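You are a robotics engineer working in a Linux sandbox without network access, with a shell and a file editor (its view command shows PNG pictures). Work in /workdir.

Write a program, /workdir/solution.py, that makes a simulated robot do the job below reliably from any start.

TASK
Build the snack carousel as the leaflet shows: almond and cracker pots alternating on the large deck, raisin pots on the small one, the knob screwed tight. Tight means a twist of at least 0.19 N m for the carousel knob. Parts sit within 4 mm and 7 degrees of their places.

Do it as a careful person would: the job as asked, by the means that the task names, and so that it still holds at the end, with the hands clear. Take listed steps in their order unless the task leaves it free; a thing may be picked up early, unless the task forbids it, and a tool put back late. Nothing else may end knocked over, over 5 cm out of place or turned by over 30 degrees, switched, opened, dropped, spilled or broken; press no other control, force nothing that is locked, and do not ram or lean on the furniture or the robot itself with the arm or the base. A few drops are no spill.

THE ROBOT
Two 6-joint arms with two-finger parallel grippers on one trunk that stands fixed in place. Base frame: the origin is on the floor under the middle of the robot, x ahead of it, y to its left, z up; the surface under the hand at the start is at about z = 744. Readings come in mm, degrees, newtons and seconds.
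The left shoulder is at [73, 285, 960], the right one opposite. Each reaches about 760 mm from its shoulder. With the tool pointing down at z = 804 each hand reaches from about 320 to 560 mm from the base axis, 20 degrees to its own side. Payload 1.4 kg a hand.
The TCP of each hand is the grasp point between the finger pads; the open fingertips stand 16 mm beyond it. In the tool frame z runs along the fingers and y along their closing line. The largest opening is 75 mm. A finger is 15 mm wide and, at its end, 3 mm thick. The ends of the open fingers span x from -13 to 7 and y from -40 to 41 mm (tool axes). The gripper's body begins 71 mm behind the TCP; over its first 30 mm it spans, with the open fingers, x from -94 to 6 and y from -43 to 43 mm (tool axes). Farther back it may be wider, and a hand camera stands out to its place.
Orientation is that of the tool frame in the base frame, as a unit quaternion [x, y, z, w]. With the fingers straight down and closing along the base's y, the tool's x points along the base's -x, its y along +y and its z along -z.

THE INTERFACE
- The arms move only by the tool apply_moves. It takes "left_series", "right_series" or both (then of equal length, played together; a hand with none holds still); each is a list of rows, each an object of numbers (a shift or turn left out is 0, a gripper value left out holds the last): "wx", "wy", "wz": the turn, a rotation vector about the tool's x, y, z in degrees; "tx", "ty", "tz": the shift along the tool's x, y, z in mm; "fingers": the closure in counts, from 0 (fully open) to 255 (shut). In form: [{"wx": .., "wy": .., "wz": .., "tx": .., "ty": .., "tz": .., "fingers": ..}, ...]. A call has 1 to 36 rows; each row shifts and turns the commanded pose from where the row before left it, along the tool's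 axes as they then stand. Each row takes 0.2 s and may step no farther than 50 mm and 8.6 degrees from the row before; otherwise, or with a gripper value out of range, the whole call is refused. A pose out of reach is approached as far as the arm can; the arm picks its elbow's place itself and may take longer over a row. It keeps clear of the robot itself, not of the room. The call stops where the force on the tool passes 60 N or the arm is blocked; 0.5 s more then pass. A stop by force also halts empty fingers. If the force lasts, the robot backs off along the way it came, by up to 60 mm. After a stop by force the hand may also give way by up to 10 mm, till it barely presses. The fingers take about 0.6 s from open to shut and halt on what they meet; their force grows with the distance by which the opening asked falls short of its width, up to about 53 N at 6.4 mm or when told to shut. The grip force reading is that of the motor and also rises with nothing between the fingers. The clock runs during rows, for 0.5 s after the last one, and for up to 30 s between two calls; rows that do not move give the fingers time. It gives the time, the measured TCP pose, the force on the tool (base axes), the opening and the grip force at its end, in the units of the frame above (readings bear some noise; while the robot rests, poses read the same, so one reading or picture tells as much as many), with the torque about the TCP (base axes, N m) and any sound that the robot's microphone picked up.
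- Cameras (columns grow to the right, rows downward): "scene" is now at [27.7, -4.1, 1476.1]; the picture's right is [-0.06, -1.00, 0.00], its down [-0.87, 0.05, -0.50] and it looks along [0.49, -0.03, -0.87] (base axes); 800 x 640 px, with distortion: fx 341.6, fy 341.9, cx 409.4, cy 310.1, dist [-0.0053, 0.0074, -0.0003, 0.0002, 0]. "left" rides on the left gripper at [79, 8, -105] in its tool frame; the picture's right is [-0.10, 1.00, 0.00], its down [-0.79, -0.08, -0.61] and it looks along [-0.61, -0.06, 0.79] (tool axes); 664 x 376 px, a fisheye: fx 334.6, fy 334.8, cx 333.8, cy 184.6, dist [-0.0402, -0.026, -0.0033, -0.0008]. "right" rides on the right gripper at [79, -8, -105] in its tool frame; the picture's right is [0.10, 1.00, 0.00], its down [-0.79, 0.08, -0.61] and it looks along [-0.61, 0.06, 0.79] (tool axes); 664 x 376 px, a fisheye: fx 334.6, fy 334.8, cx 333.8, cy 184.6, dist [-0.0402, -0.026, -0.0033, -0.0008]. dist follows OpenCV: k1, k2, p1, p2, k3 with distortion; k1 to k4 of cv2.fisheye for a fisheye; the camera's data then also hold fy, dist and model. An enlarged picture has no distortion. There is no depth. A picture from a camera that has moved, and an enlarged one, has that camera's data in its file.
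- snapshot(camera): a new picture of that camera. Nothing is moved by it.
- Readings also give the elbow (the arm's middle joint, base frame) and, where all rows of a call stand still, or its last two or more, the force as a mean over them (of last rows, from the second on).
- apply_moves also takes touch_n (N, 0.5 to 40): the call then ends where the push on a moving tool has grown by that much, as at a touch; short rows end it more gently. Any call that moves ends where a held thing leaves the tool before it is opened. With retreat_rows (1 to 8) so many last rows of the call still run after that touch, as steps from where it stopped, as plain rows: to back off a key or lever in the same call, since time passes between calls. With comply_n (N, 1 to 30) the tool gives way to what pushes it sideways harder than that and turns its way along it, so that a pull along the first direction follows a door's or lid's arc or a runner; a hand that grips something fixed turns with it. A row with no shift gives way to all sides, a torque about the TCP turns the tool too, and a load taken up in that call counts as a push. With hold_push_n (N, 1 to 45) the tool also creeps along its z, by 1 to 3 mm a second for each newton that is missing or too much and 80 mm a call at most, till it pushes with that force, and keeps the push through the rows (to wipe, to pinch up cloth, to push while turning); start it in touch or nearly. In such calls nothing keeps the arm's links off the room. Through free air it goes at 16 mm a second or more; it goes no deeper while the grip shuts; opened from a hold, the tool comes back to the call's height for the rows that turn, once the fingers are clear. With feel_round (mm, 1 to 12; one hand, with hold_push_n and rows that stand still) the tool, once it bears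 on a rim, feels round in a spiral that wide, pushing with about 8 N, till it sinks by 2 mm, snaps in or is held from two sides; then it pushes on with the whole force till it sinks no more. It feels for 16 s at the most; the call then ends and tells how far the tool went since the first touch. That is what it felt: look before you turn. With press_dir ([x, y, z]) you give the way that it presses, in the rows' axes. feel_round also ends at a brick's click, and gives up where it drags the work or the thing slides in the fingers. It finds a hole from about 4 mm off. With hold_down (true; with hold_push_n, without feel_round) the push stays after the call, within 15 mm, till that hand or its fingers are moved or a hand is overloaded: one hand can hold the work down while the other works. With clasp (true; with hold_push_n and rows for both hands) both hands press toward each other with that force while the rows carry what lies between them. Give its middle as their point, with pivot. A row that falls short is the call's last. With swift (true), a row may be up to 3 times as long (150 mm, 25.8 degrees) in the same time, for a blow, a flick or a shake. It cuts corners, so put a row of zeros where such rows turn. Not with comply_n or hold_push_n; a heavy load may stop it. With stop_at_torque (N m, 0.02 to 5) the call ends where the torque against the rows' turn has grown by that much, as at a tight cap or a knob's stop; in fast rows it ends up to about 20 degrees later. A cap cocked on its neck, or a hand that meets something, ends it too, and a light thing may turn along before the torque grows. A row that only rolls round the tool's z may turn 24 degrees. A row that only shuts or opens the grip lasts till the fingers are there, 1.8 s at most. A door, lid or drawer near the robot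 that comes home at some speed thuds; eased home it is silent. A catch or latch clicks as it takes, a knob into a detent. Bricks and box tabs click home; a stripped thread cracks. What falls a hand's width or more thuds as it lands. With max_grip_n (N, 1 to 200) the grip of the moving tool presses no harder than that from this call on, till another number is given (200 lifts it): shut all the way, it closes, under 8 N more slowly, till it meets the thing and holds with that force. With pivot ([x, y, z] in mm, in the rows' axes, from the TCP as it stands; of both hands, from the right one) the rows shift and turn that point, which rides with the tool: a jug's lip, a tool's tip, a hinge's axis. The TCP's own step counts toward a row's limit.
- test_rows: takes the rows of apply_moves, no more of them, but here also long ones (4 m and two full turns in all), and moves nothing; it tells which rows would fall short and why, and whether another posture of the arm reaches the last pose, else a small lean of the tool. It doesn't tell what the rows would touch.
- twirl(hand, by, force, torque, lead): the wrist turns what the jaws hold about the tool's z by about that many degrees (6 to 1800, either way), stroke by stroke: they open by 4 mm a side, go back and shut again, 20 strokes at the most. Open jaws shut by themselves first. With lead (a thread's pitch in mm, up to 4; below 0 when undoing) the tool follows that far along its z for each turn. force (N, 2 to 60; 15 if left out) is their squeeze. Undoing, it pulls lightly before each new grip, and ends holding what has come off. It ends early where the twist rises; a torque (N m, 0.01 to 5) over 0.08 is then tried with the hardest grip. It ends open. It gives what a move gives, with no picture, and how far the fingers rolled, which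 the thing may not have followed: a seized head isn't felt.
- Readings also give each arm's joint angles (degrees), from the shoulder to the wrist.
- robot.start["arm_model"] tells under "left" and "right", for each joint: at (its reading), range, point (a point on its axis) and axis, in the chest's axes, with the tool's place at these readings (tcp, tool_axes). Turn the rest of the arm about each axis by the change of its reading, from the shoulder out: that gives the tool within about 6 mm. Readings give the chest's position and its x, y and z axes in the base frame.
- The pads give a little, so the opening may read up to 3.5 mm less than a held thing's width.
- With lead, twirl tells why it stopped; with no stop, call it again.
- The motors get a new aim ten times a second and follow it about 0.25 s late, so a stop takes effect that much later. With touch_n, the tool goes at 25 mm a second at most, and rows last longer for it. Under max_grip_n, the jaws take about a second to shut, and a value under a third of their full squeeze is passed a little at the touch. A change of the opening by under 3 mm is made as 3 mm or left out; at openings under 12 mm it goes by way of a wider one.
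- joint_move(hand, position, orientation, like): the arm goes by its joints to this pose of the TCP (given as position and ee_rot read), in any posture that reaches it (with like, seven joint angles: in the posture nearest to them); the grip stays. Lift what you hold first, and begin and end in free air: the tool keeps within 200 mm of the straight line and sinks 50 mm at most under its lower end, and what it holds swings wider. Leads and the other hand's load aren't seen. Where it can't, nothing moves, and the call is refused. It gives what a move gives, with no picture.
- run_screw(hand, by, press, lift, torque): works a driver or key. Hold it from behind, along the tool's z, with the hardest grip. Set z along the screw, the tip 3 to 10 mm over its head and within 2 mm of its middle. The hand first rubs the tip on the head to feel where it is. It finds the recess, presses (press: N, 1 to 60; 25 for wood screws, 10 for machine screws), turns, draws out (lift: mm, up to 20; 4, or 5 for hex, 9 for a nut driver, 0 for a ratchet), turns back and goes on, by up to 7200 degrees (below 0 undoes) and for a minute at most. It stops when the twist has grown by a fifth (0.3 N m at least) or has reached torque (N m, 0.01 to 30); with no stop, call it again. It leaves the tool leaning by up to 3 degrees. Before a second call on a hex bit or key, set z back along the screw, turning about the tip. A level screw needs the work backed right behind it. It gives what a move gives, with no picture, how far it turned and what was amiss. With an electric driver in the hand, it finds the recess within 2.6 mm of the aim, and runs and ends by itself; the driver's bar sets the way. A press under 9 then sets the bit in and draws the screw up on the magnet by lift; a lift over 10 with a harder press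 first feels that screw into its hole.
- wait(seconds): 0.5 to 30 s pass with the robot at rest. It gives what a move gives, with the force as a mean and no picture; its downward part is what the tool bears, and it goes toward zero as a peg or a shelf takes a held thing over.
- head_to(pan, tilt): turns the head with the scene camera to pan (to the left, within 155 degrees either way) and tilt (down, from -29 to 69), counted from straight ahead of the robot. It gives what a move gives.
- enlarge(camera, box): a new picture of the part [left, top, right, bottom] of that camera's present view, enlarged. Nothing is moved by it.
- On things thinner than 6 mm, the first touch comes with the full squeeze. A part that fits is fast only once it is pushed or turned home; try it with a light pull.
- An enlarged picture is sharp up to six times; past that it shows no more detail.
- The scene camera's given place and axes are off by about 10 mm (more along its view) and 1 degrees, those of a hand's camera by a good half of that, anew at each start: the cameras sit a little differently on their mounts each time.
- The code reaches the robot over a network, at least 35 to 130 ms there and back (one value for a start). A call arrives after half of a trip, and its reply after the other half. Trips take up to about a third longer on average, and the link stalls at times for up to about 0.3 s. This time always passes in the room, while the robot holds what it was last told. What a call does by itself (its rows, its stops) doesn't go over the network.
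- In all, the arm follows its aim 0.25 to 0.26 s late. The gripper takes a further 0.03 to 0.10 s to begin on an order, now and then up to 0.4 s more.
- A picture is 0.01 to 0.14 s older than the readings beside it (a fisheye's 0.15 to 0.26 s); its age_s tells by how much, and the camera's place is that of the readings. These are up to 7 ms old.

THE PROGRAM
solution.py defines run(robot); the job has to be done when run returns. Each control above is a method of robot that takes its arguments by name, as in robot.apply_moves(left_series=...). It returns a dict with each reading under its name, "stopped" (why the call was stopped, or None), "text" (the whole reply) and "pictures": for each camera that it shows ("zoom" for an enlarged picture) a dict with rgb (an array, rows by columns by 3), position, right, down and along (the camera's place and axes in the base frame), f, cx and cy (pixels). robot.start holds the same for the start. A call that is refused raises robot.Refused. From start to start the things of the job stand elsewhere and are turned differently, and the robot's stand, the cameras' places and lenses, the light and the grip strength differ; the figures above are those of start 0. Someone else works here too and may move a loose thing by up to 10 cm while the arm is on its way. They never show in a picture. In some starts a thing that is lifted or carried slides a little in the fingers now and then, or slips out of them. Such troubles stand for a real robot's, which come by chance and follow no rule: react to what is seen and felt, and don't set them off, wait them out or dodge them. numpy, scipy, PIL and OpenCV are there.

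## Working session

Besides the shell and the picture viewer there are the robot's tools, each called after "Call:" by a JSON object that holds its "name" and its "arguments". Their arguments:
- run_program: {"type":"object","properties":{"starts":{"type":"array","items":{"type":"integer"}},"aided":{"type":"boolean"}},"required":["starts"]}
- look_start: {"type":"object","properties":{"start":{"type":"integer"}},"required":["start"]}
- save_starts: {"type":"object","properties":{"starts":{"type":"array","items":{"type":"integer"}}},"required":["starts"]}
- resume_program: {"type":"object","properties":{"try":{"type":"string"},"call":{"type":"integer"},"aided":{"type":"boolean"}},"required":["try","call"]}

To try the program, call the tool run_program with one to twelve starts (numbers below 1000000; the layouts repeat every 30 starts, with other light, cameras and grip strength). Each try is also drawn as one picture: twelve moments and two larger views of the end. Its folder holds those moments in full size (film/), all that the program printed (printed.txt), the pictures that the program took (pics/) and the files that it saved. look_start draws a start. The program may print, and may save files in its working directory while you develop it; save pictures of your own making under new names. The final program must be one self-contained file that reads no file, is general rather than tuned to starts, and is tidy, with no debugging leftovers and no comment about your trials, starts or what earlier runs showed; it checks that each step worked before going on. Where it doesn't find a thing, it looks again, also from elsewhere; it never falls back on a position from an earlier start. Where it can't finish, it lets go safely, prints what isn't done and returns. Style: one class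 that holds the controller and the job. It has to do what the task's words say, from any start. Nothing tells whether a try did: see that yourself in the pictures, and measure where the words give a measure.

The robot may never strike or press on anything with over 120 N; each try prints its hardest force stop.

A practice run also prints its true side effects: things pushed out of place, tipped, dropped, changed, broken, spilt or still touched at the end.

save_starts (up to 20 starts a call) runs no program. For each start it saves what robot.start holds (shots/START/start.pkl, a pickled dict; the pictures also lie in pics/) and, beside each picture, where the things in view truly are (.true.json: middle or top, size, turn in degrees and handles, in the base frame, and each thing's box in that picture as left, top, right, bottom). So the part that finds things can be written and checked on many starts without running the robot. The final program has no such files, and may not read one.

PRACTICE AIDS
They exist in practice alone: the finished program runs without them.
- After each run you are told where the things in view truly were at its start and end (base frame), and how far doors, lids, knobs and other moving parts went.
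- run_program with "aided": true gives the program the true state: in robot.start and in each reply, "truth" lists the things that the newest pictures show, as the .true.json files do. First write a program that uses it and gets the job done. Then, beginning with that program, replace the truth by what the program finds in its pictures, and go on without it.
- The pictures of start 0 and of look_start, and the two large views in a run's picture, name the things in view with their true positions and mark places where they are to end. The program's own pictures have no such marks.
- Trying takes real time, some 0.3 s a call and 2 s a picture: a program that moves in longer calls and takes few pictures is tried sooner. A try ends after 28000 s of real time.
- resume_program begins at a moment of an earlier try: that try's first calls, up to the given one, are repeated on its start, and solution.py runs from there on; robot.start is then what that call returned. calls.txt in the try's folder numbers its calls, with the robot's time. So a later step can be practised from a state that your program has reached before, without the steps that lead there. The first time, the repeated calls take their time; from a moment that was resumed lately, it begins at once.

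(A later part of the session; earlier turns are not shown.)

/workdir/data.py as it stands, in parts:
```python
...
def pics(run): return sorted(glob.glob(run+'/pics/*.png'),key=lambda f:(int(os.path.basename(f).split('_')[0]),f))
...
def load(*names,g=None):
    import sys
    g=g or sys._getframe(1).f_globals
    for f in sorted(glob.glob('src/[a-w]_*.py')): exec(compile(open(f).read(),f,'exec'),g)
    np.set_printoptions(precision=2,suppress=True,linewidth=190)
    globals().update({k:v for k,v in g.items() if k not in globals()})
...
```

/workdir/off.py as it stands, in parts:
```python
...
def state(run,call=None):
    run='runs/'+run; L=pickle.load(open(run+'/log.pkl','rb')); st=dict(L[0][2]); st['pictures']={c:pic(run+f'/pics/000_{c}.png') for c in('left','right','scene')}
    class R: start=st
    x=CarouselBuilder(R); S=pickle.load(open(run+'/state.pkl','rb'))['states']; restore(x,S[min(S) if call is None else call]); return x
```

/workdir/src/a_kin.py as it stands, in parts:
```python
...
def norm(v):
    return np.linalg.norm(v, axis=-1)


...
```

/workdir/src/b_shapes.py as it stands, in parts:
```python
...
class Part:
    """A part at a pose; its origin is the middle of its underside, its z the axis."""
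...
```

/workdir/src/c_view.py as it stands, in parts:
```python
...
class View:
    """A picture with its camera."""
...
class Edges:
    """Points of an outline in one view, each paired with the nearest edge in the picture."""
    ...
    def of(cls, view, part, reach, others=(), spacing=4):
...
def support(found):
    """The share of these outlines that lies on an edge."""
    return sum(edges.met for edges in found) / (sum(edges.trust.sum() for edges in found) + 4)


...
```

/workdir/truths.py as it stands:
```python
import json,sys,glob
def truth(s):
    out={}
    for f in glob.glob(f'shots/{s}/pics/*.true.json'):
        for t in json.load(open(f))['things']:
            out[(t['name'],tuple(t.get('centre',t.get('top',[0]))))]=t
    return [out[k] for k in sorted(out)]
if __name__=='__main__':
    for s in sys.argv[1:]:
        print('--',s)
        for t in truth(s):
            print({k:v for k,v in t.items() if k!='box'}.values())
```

```bash
cd /workdir && export OMP_NUM_THREADS=1 OPENBLAS_NUM_THREADS=1 && cp -r src src_bak24 && cat ed.py && grep -n "BOARD =" src/*.py && cat src/d_estimate.py && cat src/c_view.py
```

```text
def edit(f,*pairs):
    s=open('/workdir/src/'+f).read()
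    for a,b in zip(pairs[::2],pairs[1::2]):
        if isinstance(a,tuple): i=s.index(a[0]); j=s.index(a[1],i) if a[1] else len(s); s=s[:i]+b+s[j:]
        else: assert s.count(a)>=1,(f,a); s=s.replace(a,b)
    open('/workdir/src/'+f,'w').write(s)
src/f_find.py:4:BOARD = 9.0
# ---------------------------------------------------------------- estimate


class Head:
    """The scene camera's true pose."""

    SPREAD = np.array([15, 15, 25, 1.2, 1.2, 1.2])

    def __init__(self, pose):
        self.pose = pose

    def adjust(self, change):
        self.pose = nudge(self.pose[:3, 3], change) @ self.pose

    def camera(self, view):
        return self.pose, np.eye(6)


class Estimate:
    """One Kalman filter over the parts' size (percent), the cameras, the arms' errors and the parts' poses."""

    # No picture tells a part's shift, turn and size better than this, for the shapes are not exact.
    SHAPE_NOISE = np.diag(np.array([0.12, 0.12, 0.12, 0.15, 0.15, 0.15, 0.25]) ** 2)

    def __init__(self, scale):
        self.scale = scale
        self.owners, self.covariance = [], np.zeros((0, 0))
        self.enter(self, [4])

    def slots(self, thing):
        return [i for i, owner in enumerate(self.owners) if owner is thing]

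    def forget(self, thing):
        keep = [i for i, owner in enumerate(self.owners) if owner is not thing]
        self.owners, self.covariance = [self.owners[i] for i in keep], self.covariance[np.ix_(keep, keep)]

    def enter(self, thing, spread):
        self.forget(thing)
        self.owners += [thing] * len(spread)
        self.covariance = np.pad(self.covariance, (0, len(spread)))
        self.loosen(thing, spread)

    def loosen(self, thing, spread):
        """Allows that a thing has changed by about so much."""
        self.covariance[self.slots(thing), self.slots(thing)] += np.square(spread)

    def loosen_together(self, parts, shift, turn):
        """Allows that these parts have slid as one, and turned about the first one's axis, by about so much."""
        slots = sum((self.slots(part) for part in parts), [])
        turning = np.concatenate([np.r_[np.radians(np.cross(UP, part.middle - parts[0].middle)), UP] for part in parts])
        modes = np.vstack([shift * np.tile(np.eye(2, 6), len(parts)), turn * turning])
        self.covariance[np.ix_(slots, slots)] += modes.T @ modes

    def enter_held(self, part, view, modes):
        """Takes in a part that rides with the view's camera, but for these shifts and turns."""
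        self.enter(part, np.zeros(6))
        slots, spread = self.slots(part), np.eye(len(self.owners))
        spread[slots] -= self.link(view, part)[:6]
        self.covariance = spread @ self.covariance @ spread.T
        self.covariance[np.ix_(slots, slots)] += modes.T @ modes

    def adjust(self, change):
        growth = np.exp(change[0] / 100)
        self.scale *= growth
        for part in {owner for owner in self.owners if isinstance(owner, Part)}:
            part.pose, part.scale = shifted(part.pose, (part.pose[2, 3] - TABLE) * (growth - 1) * UP), self.scale

    def apply(self, change, view):
        for thing in dict.fromkeys(self.owners):
            thing.adjust(change[self.slots(thing)])
        view.pose, view.slopes = view.carrier.camera(view)

    def link(self, view, part):
        """How the part seems to shift, turn and grow in the view as the filter's values change."""
        link = np.zeros((7, len(self.owners)))
        link[:6, self.slots(part)] = np.eye(6)
        link[[2, 6], self.slots(self)] = (part.middle[2] - TABLE) / 100, 1
        link[:6, self.slots(view.carrier)] = -view.slopes
        link[:3, self.slots(view.carrier)] -= np.radians(np.cross(view.slopes[3:].T, part.middle - view.eye)).T
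        return link

    def best_guess(self, view, parts, hiding):
        """Of many changes that the filter finds likely, the one that puts the outlines on edges best."""
        found = [(part, Edges.of(view, part, 0, hiding, 7)) for part in parts]
        flows = []
        for part, edges in found:
            link, lever = self.link(view, part), edges.points - part.middle
            moves = link[:3].T + np.radians(np.cross(link[3:6].T, lever[:, None])) + link[6:].T * lever[:, None] / 100
            flows.append(moves @ edges.flow)
        sure = np.flatnonzero(np.concatenate([edges.trust for _, edges in found]) > 0.45)
        sure = sure[::len(sure) // 300 + 1]
        if len(sure) < 20:
            return np.zeros(len(self.owners))
        pixels = np.vstack([edges.pixels for _, edges in found])[sure]
        wanted = doubled(np.vstack([edges.normals for _, edges in found])[sure])
        variances, axes = np.linalg.eigh(self.covariance)
        root = axes * np.sqrt(np.maximum(variances, 0))
        mixes, sizes, modes = np.linalg.svd(root.T @ np.hstack(np.concatenate(flows)[sure]), full_matrices=False)
        modes, swings = (sizes[:8, None] * modes[:8]).reshape(8, -1, 2), sizes[:8] / np.sqrt(len(sure)) + 1e-6
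        random = np.random.default_rng(0)
        guesses = 1.3 * random.normal(size=(int(np.clip(60 * np.prod(np.hypot(1, swings / 2.5)), 200, 30000)), 8))
        for blur in (4, 2.5, 1.5):
            grain = cv2.GaussianBlur(view.grain * (view.blocked == 0)[..., None], (0, 0), blur)
            scores = np.concatenate([np.einsum("gpk,pk->g", sample(grain, pixels + np.tensordot(some, modes, 1)), wanted)
                                     for some in np.array_split(guesses, 10)])
            best = guesses[np.argsort(0.001 * np.sum(guesses ** 2, 1) - scores / len(sure))[:40]]
            guesses = (best + np.minimum(0.5 * blur / swings, 0.6) * random.normal(size=(60, *best.shape))).reshape(-1, 8)
        return root @ mixes[:, :8] @ best[0]

    def observe(self, view, parts, hiding, reaches=(4, 2, 2), search=False, least=0.45):
        """Corrects the filter by what the view shows of these parts, unless they fit badly. Tells whether it did."""
        change = np.zeros(len(self.owners))
        self.apply(change, view)
        parts = [part for part in parts if Edges.of(view, part, 0, hiding).trust.sum() > 8]
        if not parts:
            return False
        if search:
            change = self.best_guess(view, parts, hiding)
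            self.apply(change, view)
        for reach in reaches:
            found = [Edges.of(view, part, reach, hiding) for part in parts]
            sightings = [(edges, edges.slopes(part.middle), self.link(view, part))
                         for part, edges in zip(parts, found) if support([edges]) > 0.6 * least]
            step = 0 * change
            for _ in range(3):
                information, pull = 0 * self.covariance, 0 * change
                for edges, slopes, link in sightings:
                    weight, draw = edges.equations(slopes, link @ step)
                    eased = link.T @ np.linalg.inv(np.eye(7) + weight @ self.SHAPE_NOISE)
                    information += eased @ weight @ link
                    pull += eased @ draw
                covariance = np.linalg.solve(np.eye(len(change)) + self.covariance @ information, self.covariance)
                step = covariance @ (information @ change + pull) - change
            self.apply(step, view)
            change += step
        if support(found) < least:
            self.apply(-change, view)
            return False
        self.covariance = (covariance + covariance.T) / 2
        return True


# ---------------------------------------------------------------- pictures


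def sample(image, pixels):
    grid = np.asarray(pixels, np.float32).reshape(-1, pixels.shape[-2], 2)
    values = cv2.remap(image, grid, None, cv2.INTER_LINEAR, borderMode=cv2.BORDER_REPLICATE)
    return values.reshape(pixels.shape[:-1] + image.shape[2:])


class View:
    """A picture with its camera."""

    def __init__(self, picture, carrier=None):
        self.rgb, self.carrier = picture["rgb"], carrier
        if isinstance(carrier, Arm):
            self.angles, self.slack, self.opening = carrier.angles, carrier.slack, carrier.width
        axes = np.stack([picture["right"], picture["down"], picture["along"]], 1)
        self.pose = frame(Rotation.from_matrix(axes).as_matrix(), picture["position"])
        self.focal = np.array([picture["f"], picture.get("fy", picture["f"])], float)
        self.middle = np.array([picture["cx"], picture["cy"]], float)
        self.fisheye = picture.get("model") == "fisheye"
        self.dist = np.array(picture.get("dist", np.zeros(5)), float)
        self.size = np.array(self.rgb.shape[1::-1])
        self.blocked = np.zeros(self.rgb.shape[:2], np.uint8)

    @property
    def eye(self):
        return self.pose[:3, 3]

    @cached_property
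    def tones(self):
        """Brightness and two colour differences, the latter stressed so that shadows count less."""
        smooth = cv2.GaussianBlur(self.rgb.astype(np.float32), (0, 0), 0.8)
        return smooth @ np.array([[1 / 3, 1, 0.4], [1 / 3, -1, 0.4], [1 / 3, 0, -0.8]], np.float32)

    @cached_property
    def grain(self):
        """Edge strength (0 to 1) times the cosine and sine of twice the edge normal's direction."""
        grain = np.zeros((*self.blocked.shape, 2), np.float32)
        for tone in self.tones.transpose(2, 0, 1):
            dx, dy = (cv2.Sobel(tone, cv2.CV_32F, i, 1 - i, scale=1 / 8) for i in (1, 0))
            grain[..., 0] += dx * dx - dy * dy
            grain[..., 1] += 2 * dx * dy
        grain = cv2.GaussianBlur(grain, (0, 0), 1.2)
        grain /= (np.hypot(grain[..., 0], grain[..., 1]) + (0.03 * (self.tones[..., 0] + 25)) ** 2)[..., None]
        return grain

    def project(self, points, pose=None):
        pose = self.pose if pose is None else pose
        local = (np.asarray(points, float) - pose[:3, 3]) @ pose[:3, :3]
        k = self.dist
        if self.fisheye:
            radius = np.maximum(np.hypot(local[..., 0], local[..., 1]), 1e-9)
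            t = np.minimum(np.arctan2(radius, local[..., 2]), 1.3)
            flat = local[..., :2] * (t * np.polyval([*k[::-1], 1], t * t) / radius)[..., None]
        else:
            flat = local[..., :2] / np.maximum(local[..., 2:], 1.0)
            if k.any():
                r2 = np.sum(flat ** 2, -1, keepdims=True)
                flat = flat * (1 + k[0] * r2 + k[1] * r2 ** 2 + 2 * (flat @ k[[3, 2]])[..., None]) + r2 * k[[3, 2]]
        return flat * self.focal + self.middle

    def rays(self, pixels):
        flat = (np.asarray(pixels, float) - self.middle) / self.focal
        if self.fisheye:
            bent = t = np.maximum(norm(flat), 1e-9)
            for _ in range(8):
                t = bent / np.polyval([*self.dist[::-1], 1], np.minimum(t * t, 1.7))
            flat = flat * (np.tan(np.minimum(t, 1.4)) / bent)[..., None]
        return unit(np.concatenate([flat, np.ones_like(flat[..., :1])], -1)) @ self.pose[:3, :3].T

    def at_height(self, pixels, z):
        rays = self.rays(pixels)
        return self.eye + rays * (z - self.eye[2]) / rays[..., 2:]

    def pixels_per_mm(self, point):
        return self.focal[0] / norm(point - self.eye)

    def shows(self, points, border=3, pose=None):
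        """Which points lie in the picture and clear of the robot."""
        pixels = self.project(points, pose)
        inside = np.all((pixels >= border) & (pixels < self.size - 1 - border), -1)
        if self.fisheye:
            inside &= norm(pixels - self.middle) < 0.9 * self.focal[0]
        index = np.clip(np.round(pixels), 0, self.size - 1).astype(int)
        return inside & (self.blocked[index[..., 1], index[..., 0]] == 0)

    def block_fingers(self):
        self.blocked[:] = 0
        finger = np.vstack([FINGER_OUTLINE, (8, 25, -58), (-10, 25, -80), (-70, 0, -56)]) + [0, self.opening / 2, 0]
        body = np.array([(8, 62, -56), (8, -62, -56), (8, -62, -90), (8, 62, -90)], float)
        for corners in (finger, finger * [1, -1, 1], body):
            border = np.linspace(corners, np.roll(corners, -1, 0), 6, axis=1).reshape(-1, 3)
            border = [np.round(self.project(border, self.carrier.lens)).astype(np.int32)]
            cv2.fillPoly(self.blocked, border, 1)
            cv2.polylines(self.blocked, border, True, 1, int(5 + self.focal[0] / 200))

    def block_balls(self, middles, radii):
        for pixel, size in zip(self.project(middles), radii * self.pixels_per_mm(middles)):
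            if norm(pixel - self.middle) < 2 * self.size[0]:
                cv2.circle(self.blocked, pixel.round().astype(int).tolist(), int(size), 1, -1)


class Edges:
    """Points of an outline in one view, each paired with the nearest edge in the picture."""

    def __init__(self, view, points, tangents, trust, reach):
        self.view, self.points, self.trust = view, points, trust
        self.pixels = view.project(points)
        self.flow = (view.project(points[:, None] + 0.1 * np.eye(3)) - self.pixels[:, None]) / 0.1
        along = unit(np.einsum("pi,pij->pj", tangents, self.flow))
        self.normals = along[:, ::-1] * [1, -1]
        self.tolerance = 0.6 * reach
        self.offsets, contrast = self.search(along, reach) if reach and len(points) else np.zeros((2, len(points)))
        self.weights = trust * np.clip(contrast / 0.05 - 0.2, 0, 1)

    @classmethod
    def of(cls, view, part, reach, others=(), spacing=4):
        local, tangents, tags = part.outline(view.eye, max(1.2, spacing / view.pixels_per_mm(part.middle)))
        points, trust = carry(part.pose, local), edge_trust(part.kind, tags)
        seen = view.shows(points) & (trust > 0)
        for other in in_front_of(part, others, view.eye) if seen.any() else ():
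            back = inverse(other.pose)
            seen &= ~other.hides(carry(back, points), carry(back, view.eye), 0.8)
        edges = cls(view, points[seen], tangents[seen] @ part.pose[:3, :3].T, trust[seen], reach)
        edges.drums, edges.share_in_view = tags[seen, 0], trust[seen].sum() / max(trust.sum(), 1e-9)
        return edges

    def search(self, along, reach):
        steps = np.arange(-np.ceil(reach) - 2, np.ceil(reach) + 2.1, 0.5)
        line = self.pixels[:, None] + steps[:, None] * self.normals[:, None]
        profile = sum(sample(self.view.tones, line + k * along[:, None]) for k in (-1.5, 0, 1.5)) / 3
        slope = norm(profile[:, 3:] - profile[:, :-3]) / 1.5
        steps = (steps[3:] + steps[:-3]) / 2
        contrast = slope / (profile[:, :, 0].mean(1, keepdims=True) + 25)
        peak = (slope[:, 1:-1] >= slope[:, :-2]) & (slope[:, 1:-1] > slope[:, 2:])
        merit = (contrast / (contrast + 0.08) * np.exp(-0.5 * (steps / reach) ** 2))[:, 1:-1] * peak
        row, best = np.arange(len(line)), merit.argmax(1) + 1
        before, here, after = (slope[row, best + k] for k in (-1, 0, 1))
        fine = np.clip(0.5 * (after - before) / np.maximum(2 * here - before - after, 1e-6), -1, 1)
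        return steps[best] + 0.5 * fine, contrast[row, best] * peak.any(1)

    def slopes(self, about):
        """How far each point moves toward its edge as the outline shifts, turns and grows (percent) about a point."""
        push, lever = np.einsum("pij,pj->pi", self.flow, self.normals), self.points - about
        return np.column_stack([push, np.radians(np.cross(lever, push)), np.sum(lever * push, 1) / 100])

    def equations(self, slopes, step):
        """Normal equations for the step onto the edges, with outliers held down."""
        misses = (self.offsets - slopes @ step) / self.tolerance
        weighted = slopes.T * self.weights / (1 + misses ** 2) ** 2 / max(self.tolerance, 1) ** 2
        return weighted @ slopes, weighted @ self.offsets

    @property
    def met(self):
        return np.sum(self.weights * np.exp(-0.5 * (self.offsets / self.tolerance) ** 2))


def support(found):
    """The share of these outlines that lies on an edge."""
    return sum(edges.met for edges in found) / (sum(edges.trust.sum() for edges in found) + 4)


def edge_trust(kind, tags):
    """Glass, bright metal and the creases of plain parts show poor edges."""
    drum, edge, crease = tags.T
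    trust = np.where(crease & (edge < BORE_TOP), 0.4, 1.0)
    if kind in POTS:
        trust[drum == 1] *= 0.2
    elif kind == "bearing":
        trust = np.where((drum == 0) & np.isin(edge, (TOP, BORE_TOP)), 1.0, 0.5 * (drum < 2))
    elif kind == "knob":
        trust[crease == 1] = 0.15
    elif kind in DECKS:
        trust[(drum > 1) & (crease == 1)] = 0
        trust[drum < 2] *= 0.5
    return trust


def in_front_of(part, others, eye):
    others = [other for other in others if other is not part]
    if not others:
        return []
    sights = np.array([thing.middle - eye for thing in (part, *others)])
    spreads = np.degrees([np.hypot(thing.radius, thing.height / 2) for thing in (part, *others)] / norm(sights))
    return [others[i] for i in np.flatnonzero(angle_between(sights[1:], sights[0]) < spreads[1:] + spreads[0])]


def step_onto(found, about, moved, spread):
    """A shift and turn toward the edges; what has been moved so far is drawn to zero as the spread says."""
    step, prior = np.zeros(6), np.diag(np.maximum(spread, 1e-4) ** -2.0)
    slopes = [edges.slopes(about)[:, :6] for edges in found]
    for _ in range(3):
        terms = [edges.equations(slope, step) for edges, slope in zip(found, slopes)]
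        step = np.linalg.solve(prior + sum(term[0] for term in terms), sum(term[1] for term in terms) - prior @ moved)
    return step


def fit_part(part, views, spread, reaches, others=()):
    """A copy of the part moved onto its edges; spread tells how freely it may shift (mm) and turn (degrees)."""
    others = [other for other in others if other is not part]
    part, moved = part.at(part.pose), np.zeros(6)
    for reach in reaches:
        step = step_onto([Edges.of(view, part, reach, others) for view in views], part.middle, moved, spread)
        part.adjust(step)
        moved += step
    return part


def find_slide(part, tool, views, others):
    """A copy of a held part, slid and tipped between the pads to where the views show its edges.
    One view alone cannot tell which way a round part is tipped."""
    grid = np.mgrid[-15:16, -15:16].T
    shifts, tried = grid @ tool[:3, [0, 2]].T, []
    grains = [cv2.GaussianBlur(view.grain * (view.blocked == 0)[..., None], (0, 0), 0.6 * view.pixels_per_mm(part.middle))
              for view in views]
    for tip in np.linspace(-30, 30, 61 if part.kind in DECKS else 25) if len(views) > 1 else [0]:
        tipped = part.at(turn_about(carry(tool, 8 * UP), spin(tool[:3, 1], tip)) @ part.pose)
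        merit = -0.015 * len(views) * np.hypot(norm(grid) / 10, tip / 20)
        for view, grain in zip(views, grains):
            edges = Edges.of(view, tipped, 0, others, 7)
            if len(edges.points):
                pixels = edges.pixels + np.tensordot(shifts, edges.flow, (2, 1))
                agreement = np.einsum("ijpk,pk,p->ij", sample(grain, pixels), doubled(edges.normals), edges.trust)
                merit += (0.2 * agreement + 0.8 * ndimage.maximum_filter(agreement, 3)) / (edges.trust.sum() + 8)
        tried.append((merit.max(), shifted(tipped.pose, shifts.reshape(-1, 3)[merit.argmax()])))
    return part.at(max(tried, key=lambda entry: entry[0])[1])


def fit_mount(views, mount):
    """The camera's true pose in the tool frame, from the fingers, which alone stay sharp in the mean of many views."""
    mean = copy.copy(views[0])
    mean.tones = np.mean([view.tones for view in views], 0)
    points, tangents = finger_edges(np.mean([view.opening for view in views]))
    mean.pose = mount
    normals = Edges(mean, points, tangents, np.ones(len(points)), 1).normals
    shifts = np.mgrid[-18:19:2, -18:19:2, -18:19:2].reshape(3, -1).T
    pixels = mean.project(points - shifts[:, None])
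    shade = np.log(cv2.GaussianBlur(mean.tones[..., 0], (0, 0), 1.5) + 10)
    mean.pose = shifted(mount, shifts[np.sum(sample(shade, pixels + 3 * normals) - sample(shade, pixels - 3 * normals), 1).argmax()])
    for reach in (6, 4, 3, 2, 2):
        edges = Edges(mean, points, tangents, np.ones(len(points)), reach)
        mean.pose = nudge(mean.eye, -step_onto([edges], mean.eye, difference(mount, mean.pose), [12] * 3 + [1.2] * 3)) @ mean.pose
    return mean.pose, support([edges])


def doubled(normals):
    return np.stack([normals[..., 0] ** 2 - normals[..., 1] ** 2, 2 * normals[..., 0] * normals[..., 1]], -1)
```

```bash
cd /workdir && export OMP_NUM_THREADS=1 OPENBLAS_NUM_THREADS=1 && cat show.py data.py; grep -n -A22 "STEP large deck" runs/024_start110/printed.txt | cut -c1-170 | head -60
```

```text
"""show.py RUN n1 n2 ... : pictures of those calls with the believed outlines -> m.png"""
import sys; from data import *; load()
run=sys.argv[1]; run=run if run.startswith('runs') else glob.glob('runs/%s*'%run)[0]
L=pickle.load(open(run+'/log.pkl','rb')); S=pickle.load(open(run+'/state.pkl','rb')); F=pics(run)
ns=[i for i,(n,k,r) in enumerate(L) if i and r['pictures']]; F=dict(zip(ns[::-1],F[::-1]))
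ims=[]
for n in map(int,sys.argv[2:]):
    v=View(pic(F[n])); im=v.rgb.copy()
    if n in S['views']:
        v.pose=S['views'][n][0]; v.blocked=np.unpackbits(S["views"][n][2])[:v.blocked.size].reshape(v.blocked.shape); im=draw(v,[Part(*p) for p in S['views'][n][1]]); im[v.blocked>0,0]+=25
    k=664/max(im.shape[:2]); im=cv2.resize(im,None,fx=k,fy=k,interpolation=cv2.INTER_AREA)
    cv2.putText(im,str(n),(5,20),0,.7,(255,255,0),2); ims.append(im)
tile(ims,min(len(ims),2 if len(ims)<7 else 3))
import json,glob,os,numpy as np,pickle
from PIL import Image
from truths import truth
def pic(f):
    p=json.load(open(f[:-4]+'.json')); p['rgb']=np.array(Image.open(f).convert('RGB')); p['file']=f; return p
def pics(run): return sorted(glob.glob(run+'/pics/*.png'),key=lambda f:(int(os.path.basename(f).split('_')[0]),f))
RUNS={int(r.split('start')[1]):r for r in glob.glob('runs/00[678]_start*')}
def tile(ims,cols,name='m.png'):
    h=max(i.shape[0] for i in ims); w=max(i.shape[1] for i in ims); rows=(len(ims)+cols-1)//cols
    W=np.zeros((rows*h,cols*w,3),np.uint8)
    for k,i in enumerate(ims): W[k//cols*h:k//cols*h+i.shape[0],k%cols*w:k%cols*w+i.shape[1]]=i if i.ndim==3 else i[...,None]
    Image.fromarray(W).save(name)
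import cv2
def load(*names,g=None):
    import sys
    g=g or sys._getframe(1).f_globals
    for f in sorted(glob.glob('src/[a-w]_*.py')): exec(compile(open(f).read(),f,'exec'),g)
    np.set_printoptions(precision=2,suppress=True,linewidth=190)
    globals().update({k:v for k,v in g.items() if k not in globals()})
KIND={'thrust bearing':'bearing','brass collar':'collar','carousel knob':'knob','marble foot':'foot'}
def true_scale(T):
    a=[(t['size'][0],{'large deck':202,'small deck':156}[t['name']]) for t in T if t['name'] in('large deck','small deck')]
    return sum(x for x,_ in a)/sum(y for _,y in a)
def true_parts(T,s,upright=True):
    out=[]
    for t in T:
        k=KIND.get(t['name'],t['name'])
        if k not in DRUMS or (upright and t['tilt']>1): continue
        p=Part.around(k,np.array(t['centre']),UP,s); p.pose[:3,:3]=spin(UP,t['yaw']+90); p.t=t; out.append(p)
    return out
def draw(v,parts,k=1,im=None,col=(0,255,255)):
    if im is None: im=cv2.resize(v.rgb,None,fx=k,fy=k,interpolation=cv2.INTER_CUBIC)
    for p in parts:
        e=Edges.of(v,p,2,parts)
        for u in e.pixels: cv2.circle(im,tuple(np.round(((u+0.5)*k-0.5)*16).astype(int)),12,col,-1,cv2.LINE_AA,4)
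    return im

def replay(s):
    """arms and views of a recorded survey run"""
    F=pics(RUNS[s]); L=pickle.load(open(RUNS[s]+'/log.pkl','rb')); st=dict(L[0][2]); st['pictures']={c:pic(RUNS[s]+f'/pics/000_{c}.png') for c in('left','right')}
    A={h:Arm(h,st) for h in('left','right')}; V=[]; i=3
    for n,k,r in L[1:]:
        for h in A:
            if h+'_position' in r: A[h].read(r)
        if r['pictures']:
            v=View(pic(F[i]),A.get(k['camera'])); v.name=k['camera']; V.append(v); i+=1
    return A,V
70:STEP large deck 0 call 159 t 325.1
71- plan right cracker pot [533. -12. 780.] tilt 11 lean -30 hold 0 cost 7.7 take 2.3 stops 1 (array([ 600., -210.,  782.]), array([0., 0., 1.]))
72-   see 163 + cracker pot 0.84/0.98 [ 0.4 -0.1  1.1] low 0.50 almond pot
73-  closed 51.0/51.8 [-0.3 -0.5 -3. ]
74-   route gap 22 slack -1.7 [27.  15.8]
75-   route gap 22 slack -1.7 [27.  15.8]
76-   see 175 + large deck 0.00/0.00 [-0.5  0.  -0.7] low 0.48 almond pot
77-   see 178 + large deck 0.00/0.00 [ 0.1 -0.5  0.1] low 0.36 almond pot
78-   see 172 + almond pot 0.88/0.64 [-0.8  0.6 -0.9] low 0.43 almond pot
79-   hold 175+0.85/0.7 178+0.78/0.5 172+0.76/0.6 [ 0.8  0.2 -0.8] [ 0.   1.6 -0.4]
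80-   see 185 + cracker pot 0.78/1.00 [2.8 2.4 0. ] low 0.43 almond pot
81- plan left short spacer [441.   1. 752.] tilt 89 lean -75 hold 1 cost 9.6 take 3.3 stops 1 (array([ 440., -100.,  759.]), array([0., 0., 1.]))
82-   see 190 + short spacer 0.81/1.00 [ 0.6 -1.8  0.1] 
83-  closed 24.9/25.9 [-0.7  0.1 -0.4]
84-   see 202 + raisin pot 0.00/0.00 [-0.   0.3  0.1] low 0.54 almond pot
85-   see 205 + raisin pot 0.00/0.00 [-0.3  0.3 -0.2] 
86-   see 199 - cracker pot 0.49/0.58 [ 0. -0.  0.] low 0.19 cracker pot
87-   hold 202+0.83/0.3 205+0.80/0.7 199+0.63/0.6 [ 0.2  0.2 -0.4] [-0.   1.9 -0.1]
88-   see 212 + short spacer 0.72/1.00 [-0.9  0.1  0.4] low 0.55 long spacer
89- plan left large deck [489. 342. 770.] tilt 0 lean -60 hold 1 cost 4.7 take 4.1 stops 0 seat
90-   see 215 + large deck 0.89/0.66 [-1.1 -0.6 -2.3] 
91-  closed 32.2/32.4 [-0.1 -0.6 -0.2]
92-   see 227 - raisin pot 0.00/0.00 [ 0.  0. -0.] low 0.09 bearing
--
115:STEP large deck 1 call 270 t 544.3
116-   see 280 + foot 0.51/0.48 [ 1.  -0.1  1.7] 
117-   see 283 - foot 0.50/0.51 [-0. -0. -0.] 
118-   see 286 + foot 0.68/0.57 [-0.4  0.4 -0.3] low 0.47 bearing
119-   see 289 + foot 0.41/0.52 [0.4 0.4 0.5] 
120-   see 292 + foot 0.70/0.76 [-0.8 -0.9  0.4] 
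121-   see 296 + foot 0.81/0.15 [1.  0.4 1. ] 
122-   see 299 - foot 0.00/0.00 [-0. -0.  0.] low 0.10 collar
123-   see 302 + foot 0.78/0.94 [-0.8  0.   0.3] 
124-   see 305 + foot 0.77/0.54 [ 0.5 -1.1  0.2] low 0.12 collar
125-   see 308 + foot 0.00/0.00 [-0.4  0.3  0. ] low 0.12 collar
126-   see 311 - foot 0.63/0.27 [ 0.  0. -0.] low 0.24 collar
127-   see 314 + foot 0.00/0.00 [0.1 0.4 0.3] low 0.14 collar
128-   see 317 + foot 0.42/0.25 [ 0.4 -1.1  0.8] 
129-   see 320 - foot 0.00/0.00 [-0. -0.  0.] low 0.14 collar
130-   see 323 + foot 0.74/0.55 [-1.  -0.1 -0.5] 
131-  on post large deck 0.2430140682756883
132-  find large deck 0.84/0 0.79/0 0.74/0
133-  find large deck 
134-  find raisin pot 1.17/0* 1.07/0* 1.09/0*
135-  find cracker pot 1.06/0* 1.14/0*
136-  find almond pot 0.97/0* 0.60/177 0.94/0*
137-  find long spacer 0.79/0 0.88/0*
--
149:STEP large deck 2 call 344 t 689.0
150-Trouble (large deck): there is no place to set the large deck down
151:STEP large deck 3 call 345 t 692.6
152-   see 353 - cracker pot 0.00/0.00 [0. 0. 0.] low 0.15 bearing
153-   see 356 - cracker pot 0.00/0.00 [0. 0. 0.] 
154-   see 350 - foot 0.00/0.00 [0. 0. 0.] 
155-   hold 353+0.93/0.8 356+0.91/0.8 350-0.09/0.4 [-7.4  0.2 -4.3] [ 4.3 -0.8  2.7]
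156-Trouble (large deck): the carousel is not where it was
157:STEP large deck 4 call 357 t 711.5
158-Trouble (large deck): there is no place to set the large deck down
159:STEP large deck 5 call 358 t 714.8
160-   see 366 + cracker pot 0.00/0.00 [ 2.  -1.3  0. ] low 0.14 bearing
```

```bash
cd /workdir && export OMP_NUM_THREADS=1 OPENBLAS_NUM_THREADS=1 && cat > sup.py <<'E'
import sys,re; from data import *; load()
R=[]
for run in sorted(glob.glob(sys.argv[1])):
    L=pickle.load(open(run+'/log.pkl','rb')); S=pickle.load(open(run+'/state.pkl','rb')); F=pics(run)
    ns=[i for i,(n,k,r) in enumerate(L) if i and r['pictures']]; F=dict(zip(ns[::-1],F[::-1]))
    for line in open(run+'/printed.txt'):
        if line.startswith('STEP'): st=S['states'][int(line.split('call')[1].split()[0])]; k=len(st['stack'])+len(st['pots']); ks=len(st['stack'])
        if line.startswith('   hold'):
            E=[];E2=[]
            for n in map(int,re.findall(r' (\d+)[+-]\d\.\d\d/',line)):
                v=View(pic(F[n])); v.pose=S['views'][n][0]; v.blocked=np.unpackbits(S["views"][n][2])[:v.blocked.size].reshape(v.blocked.shape); P=[Part(*p) for p in S['views'][n][1]]
                E+=[Edges.of(v,p,3,P) for p in P[:k]]
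            if norm((P[-1].middle-P[0].top)[:2])<100: R.append((support(E),run[5:],n,P[-1].kind,sum(e.trust.sum() for e in E)))
R.sort()
for r in R[:22]: print('%.2f %s %d %s %.0f'%r)
print(len(R),np.percentile([r[0] for r in R],[10,25,50]))
E
python3 sup.py 'runs/02[14]_*'
```

```text
0.08 024_start110 363 large deck 296
0.09 024_start110 350 large deck 368
0.11 024_start110 224 large deck 294
0.11 024_start110 337 large deck 297
0.11 024_start110 418 large deck 323
0.48 021_start83 152 bearing 381
0.61 021_start83 245 large deck 306
0.63 021_start70 420 long spacer 992
0.64 024_start110 127 bearing 361
0.67 024_start82 718 small deck 1099
0.67 021_start70 88 bearing 458
0.68 024_start40 540 small deck 973
0.69 024_start35 469 raisin pot 1912
0.69 021_start60 506 short spacer 1995
0.69 021_start70 466 small deck 1076
0.69 024_start82 810 raisin pot 2099
0.69 021_start86 502 raisin pot 1357
0.70 021_start83 654 short spacer 1886
0.70 024_start96 461 raisin pot 1982
0.71 021_start86 493 raisin pot 1269
0.71 024_start40 358 cracker pot 2134
0.71 024_start40 601 raisin pot 2138
184 [0.7  0.75 0.81]
```

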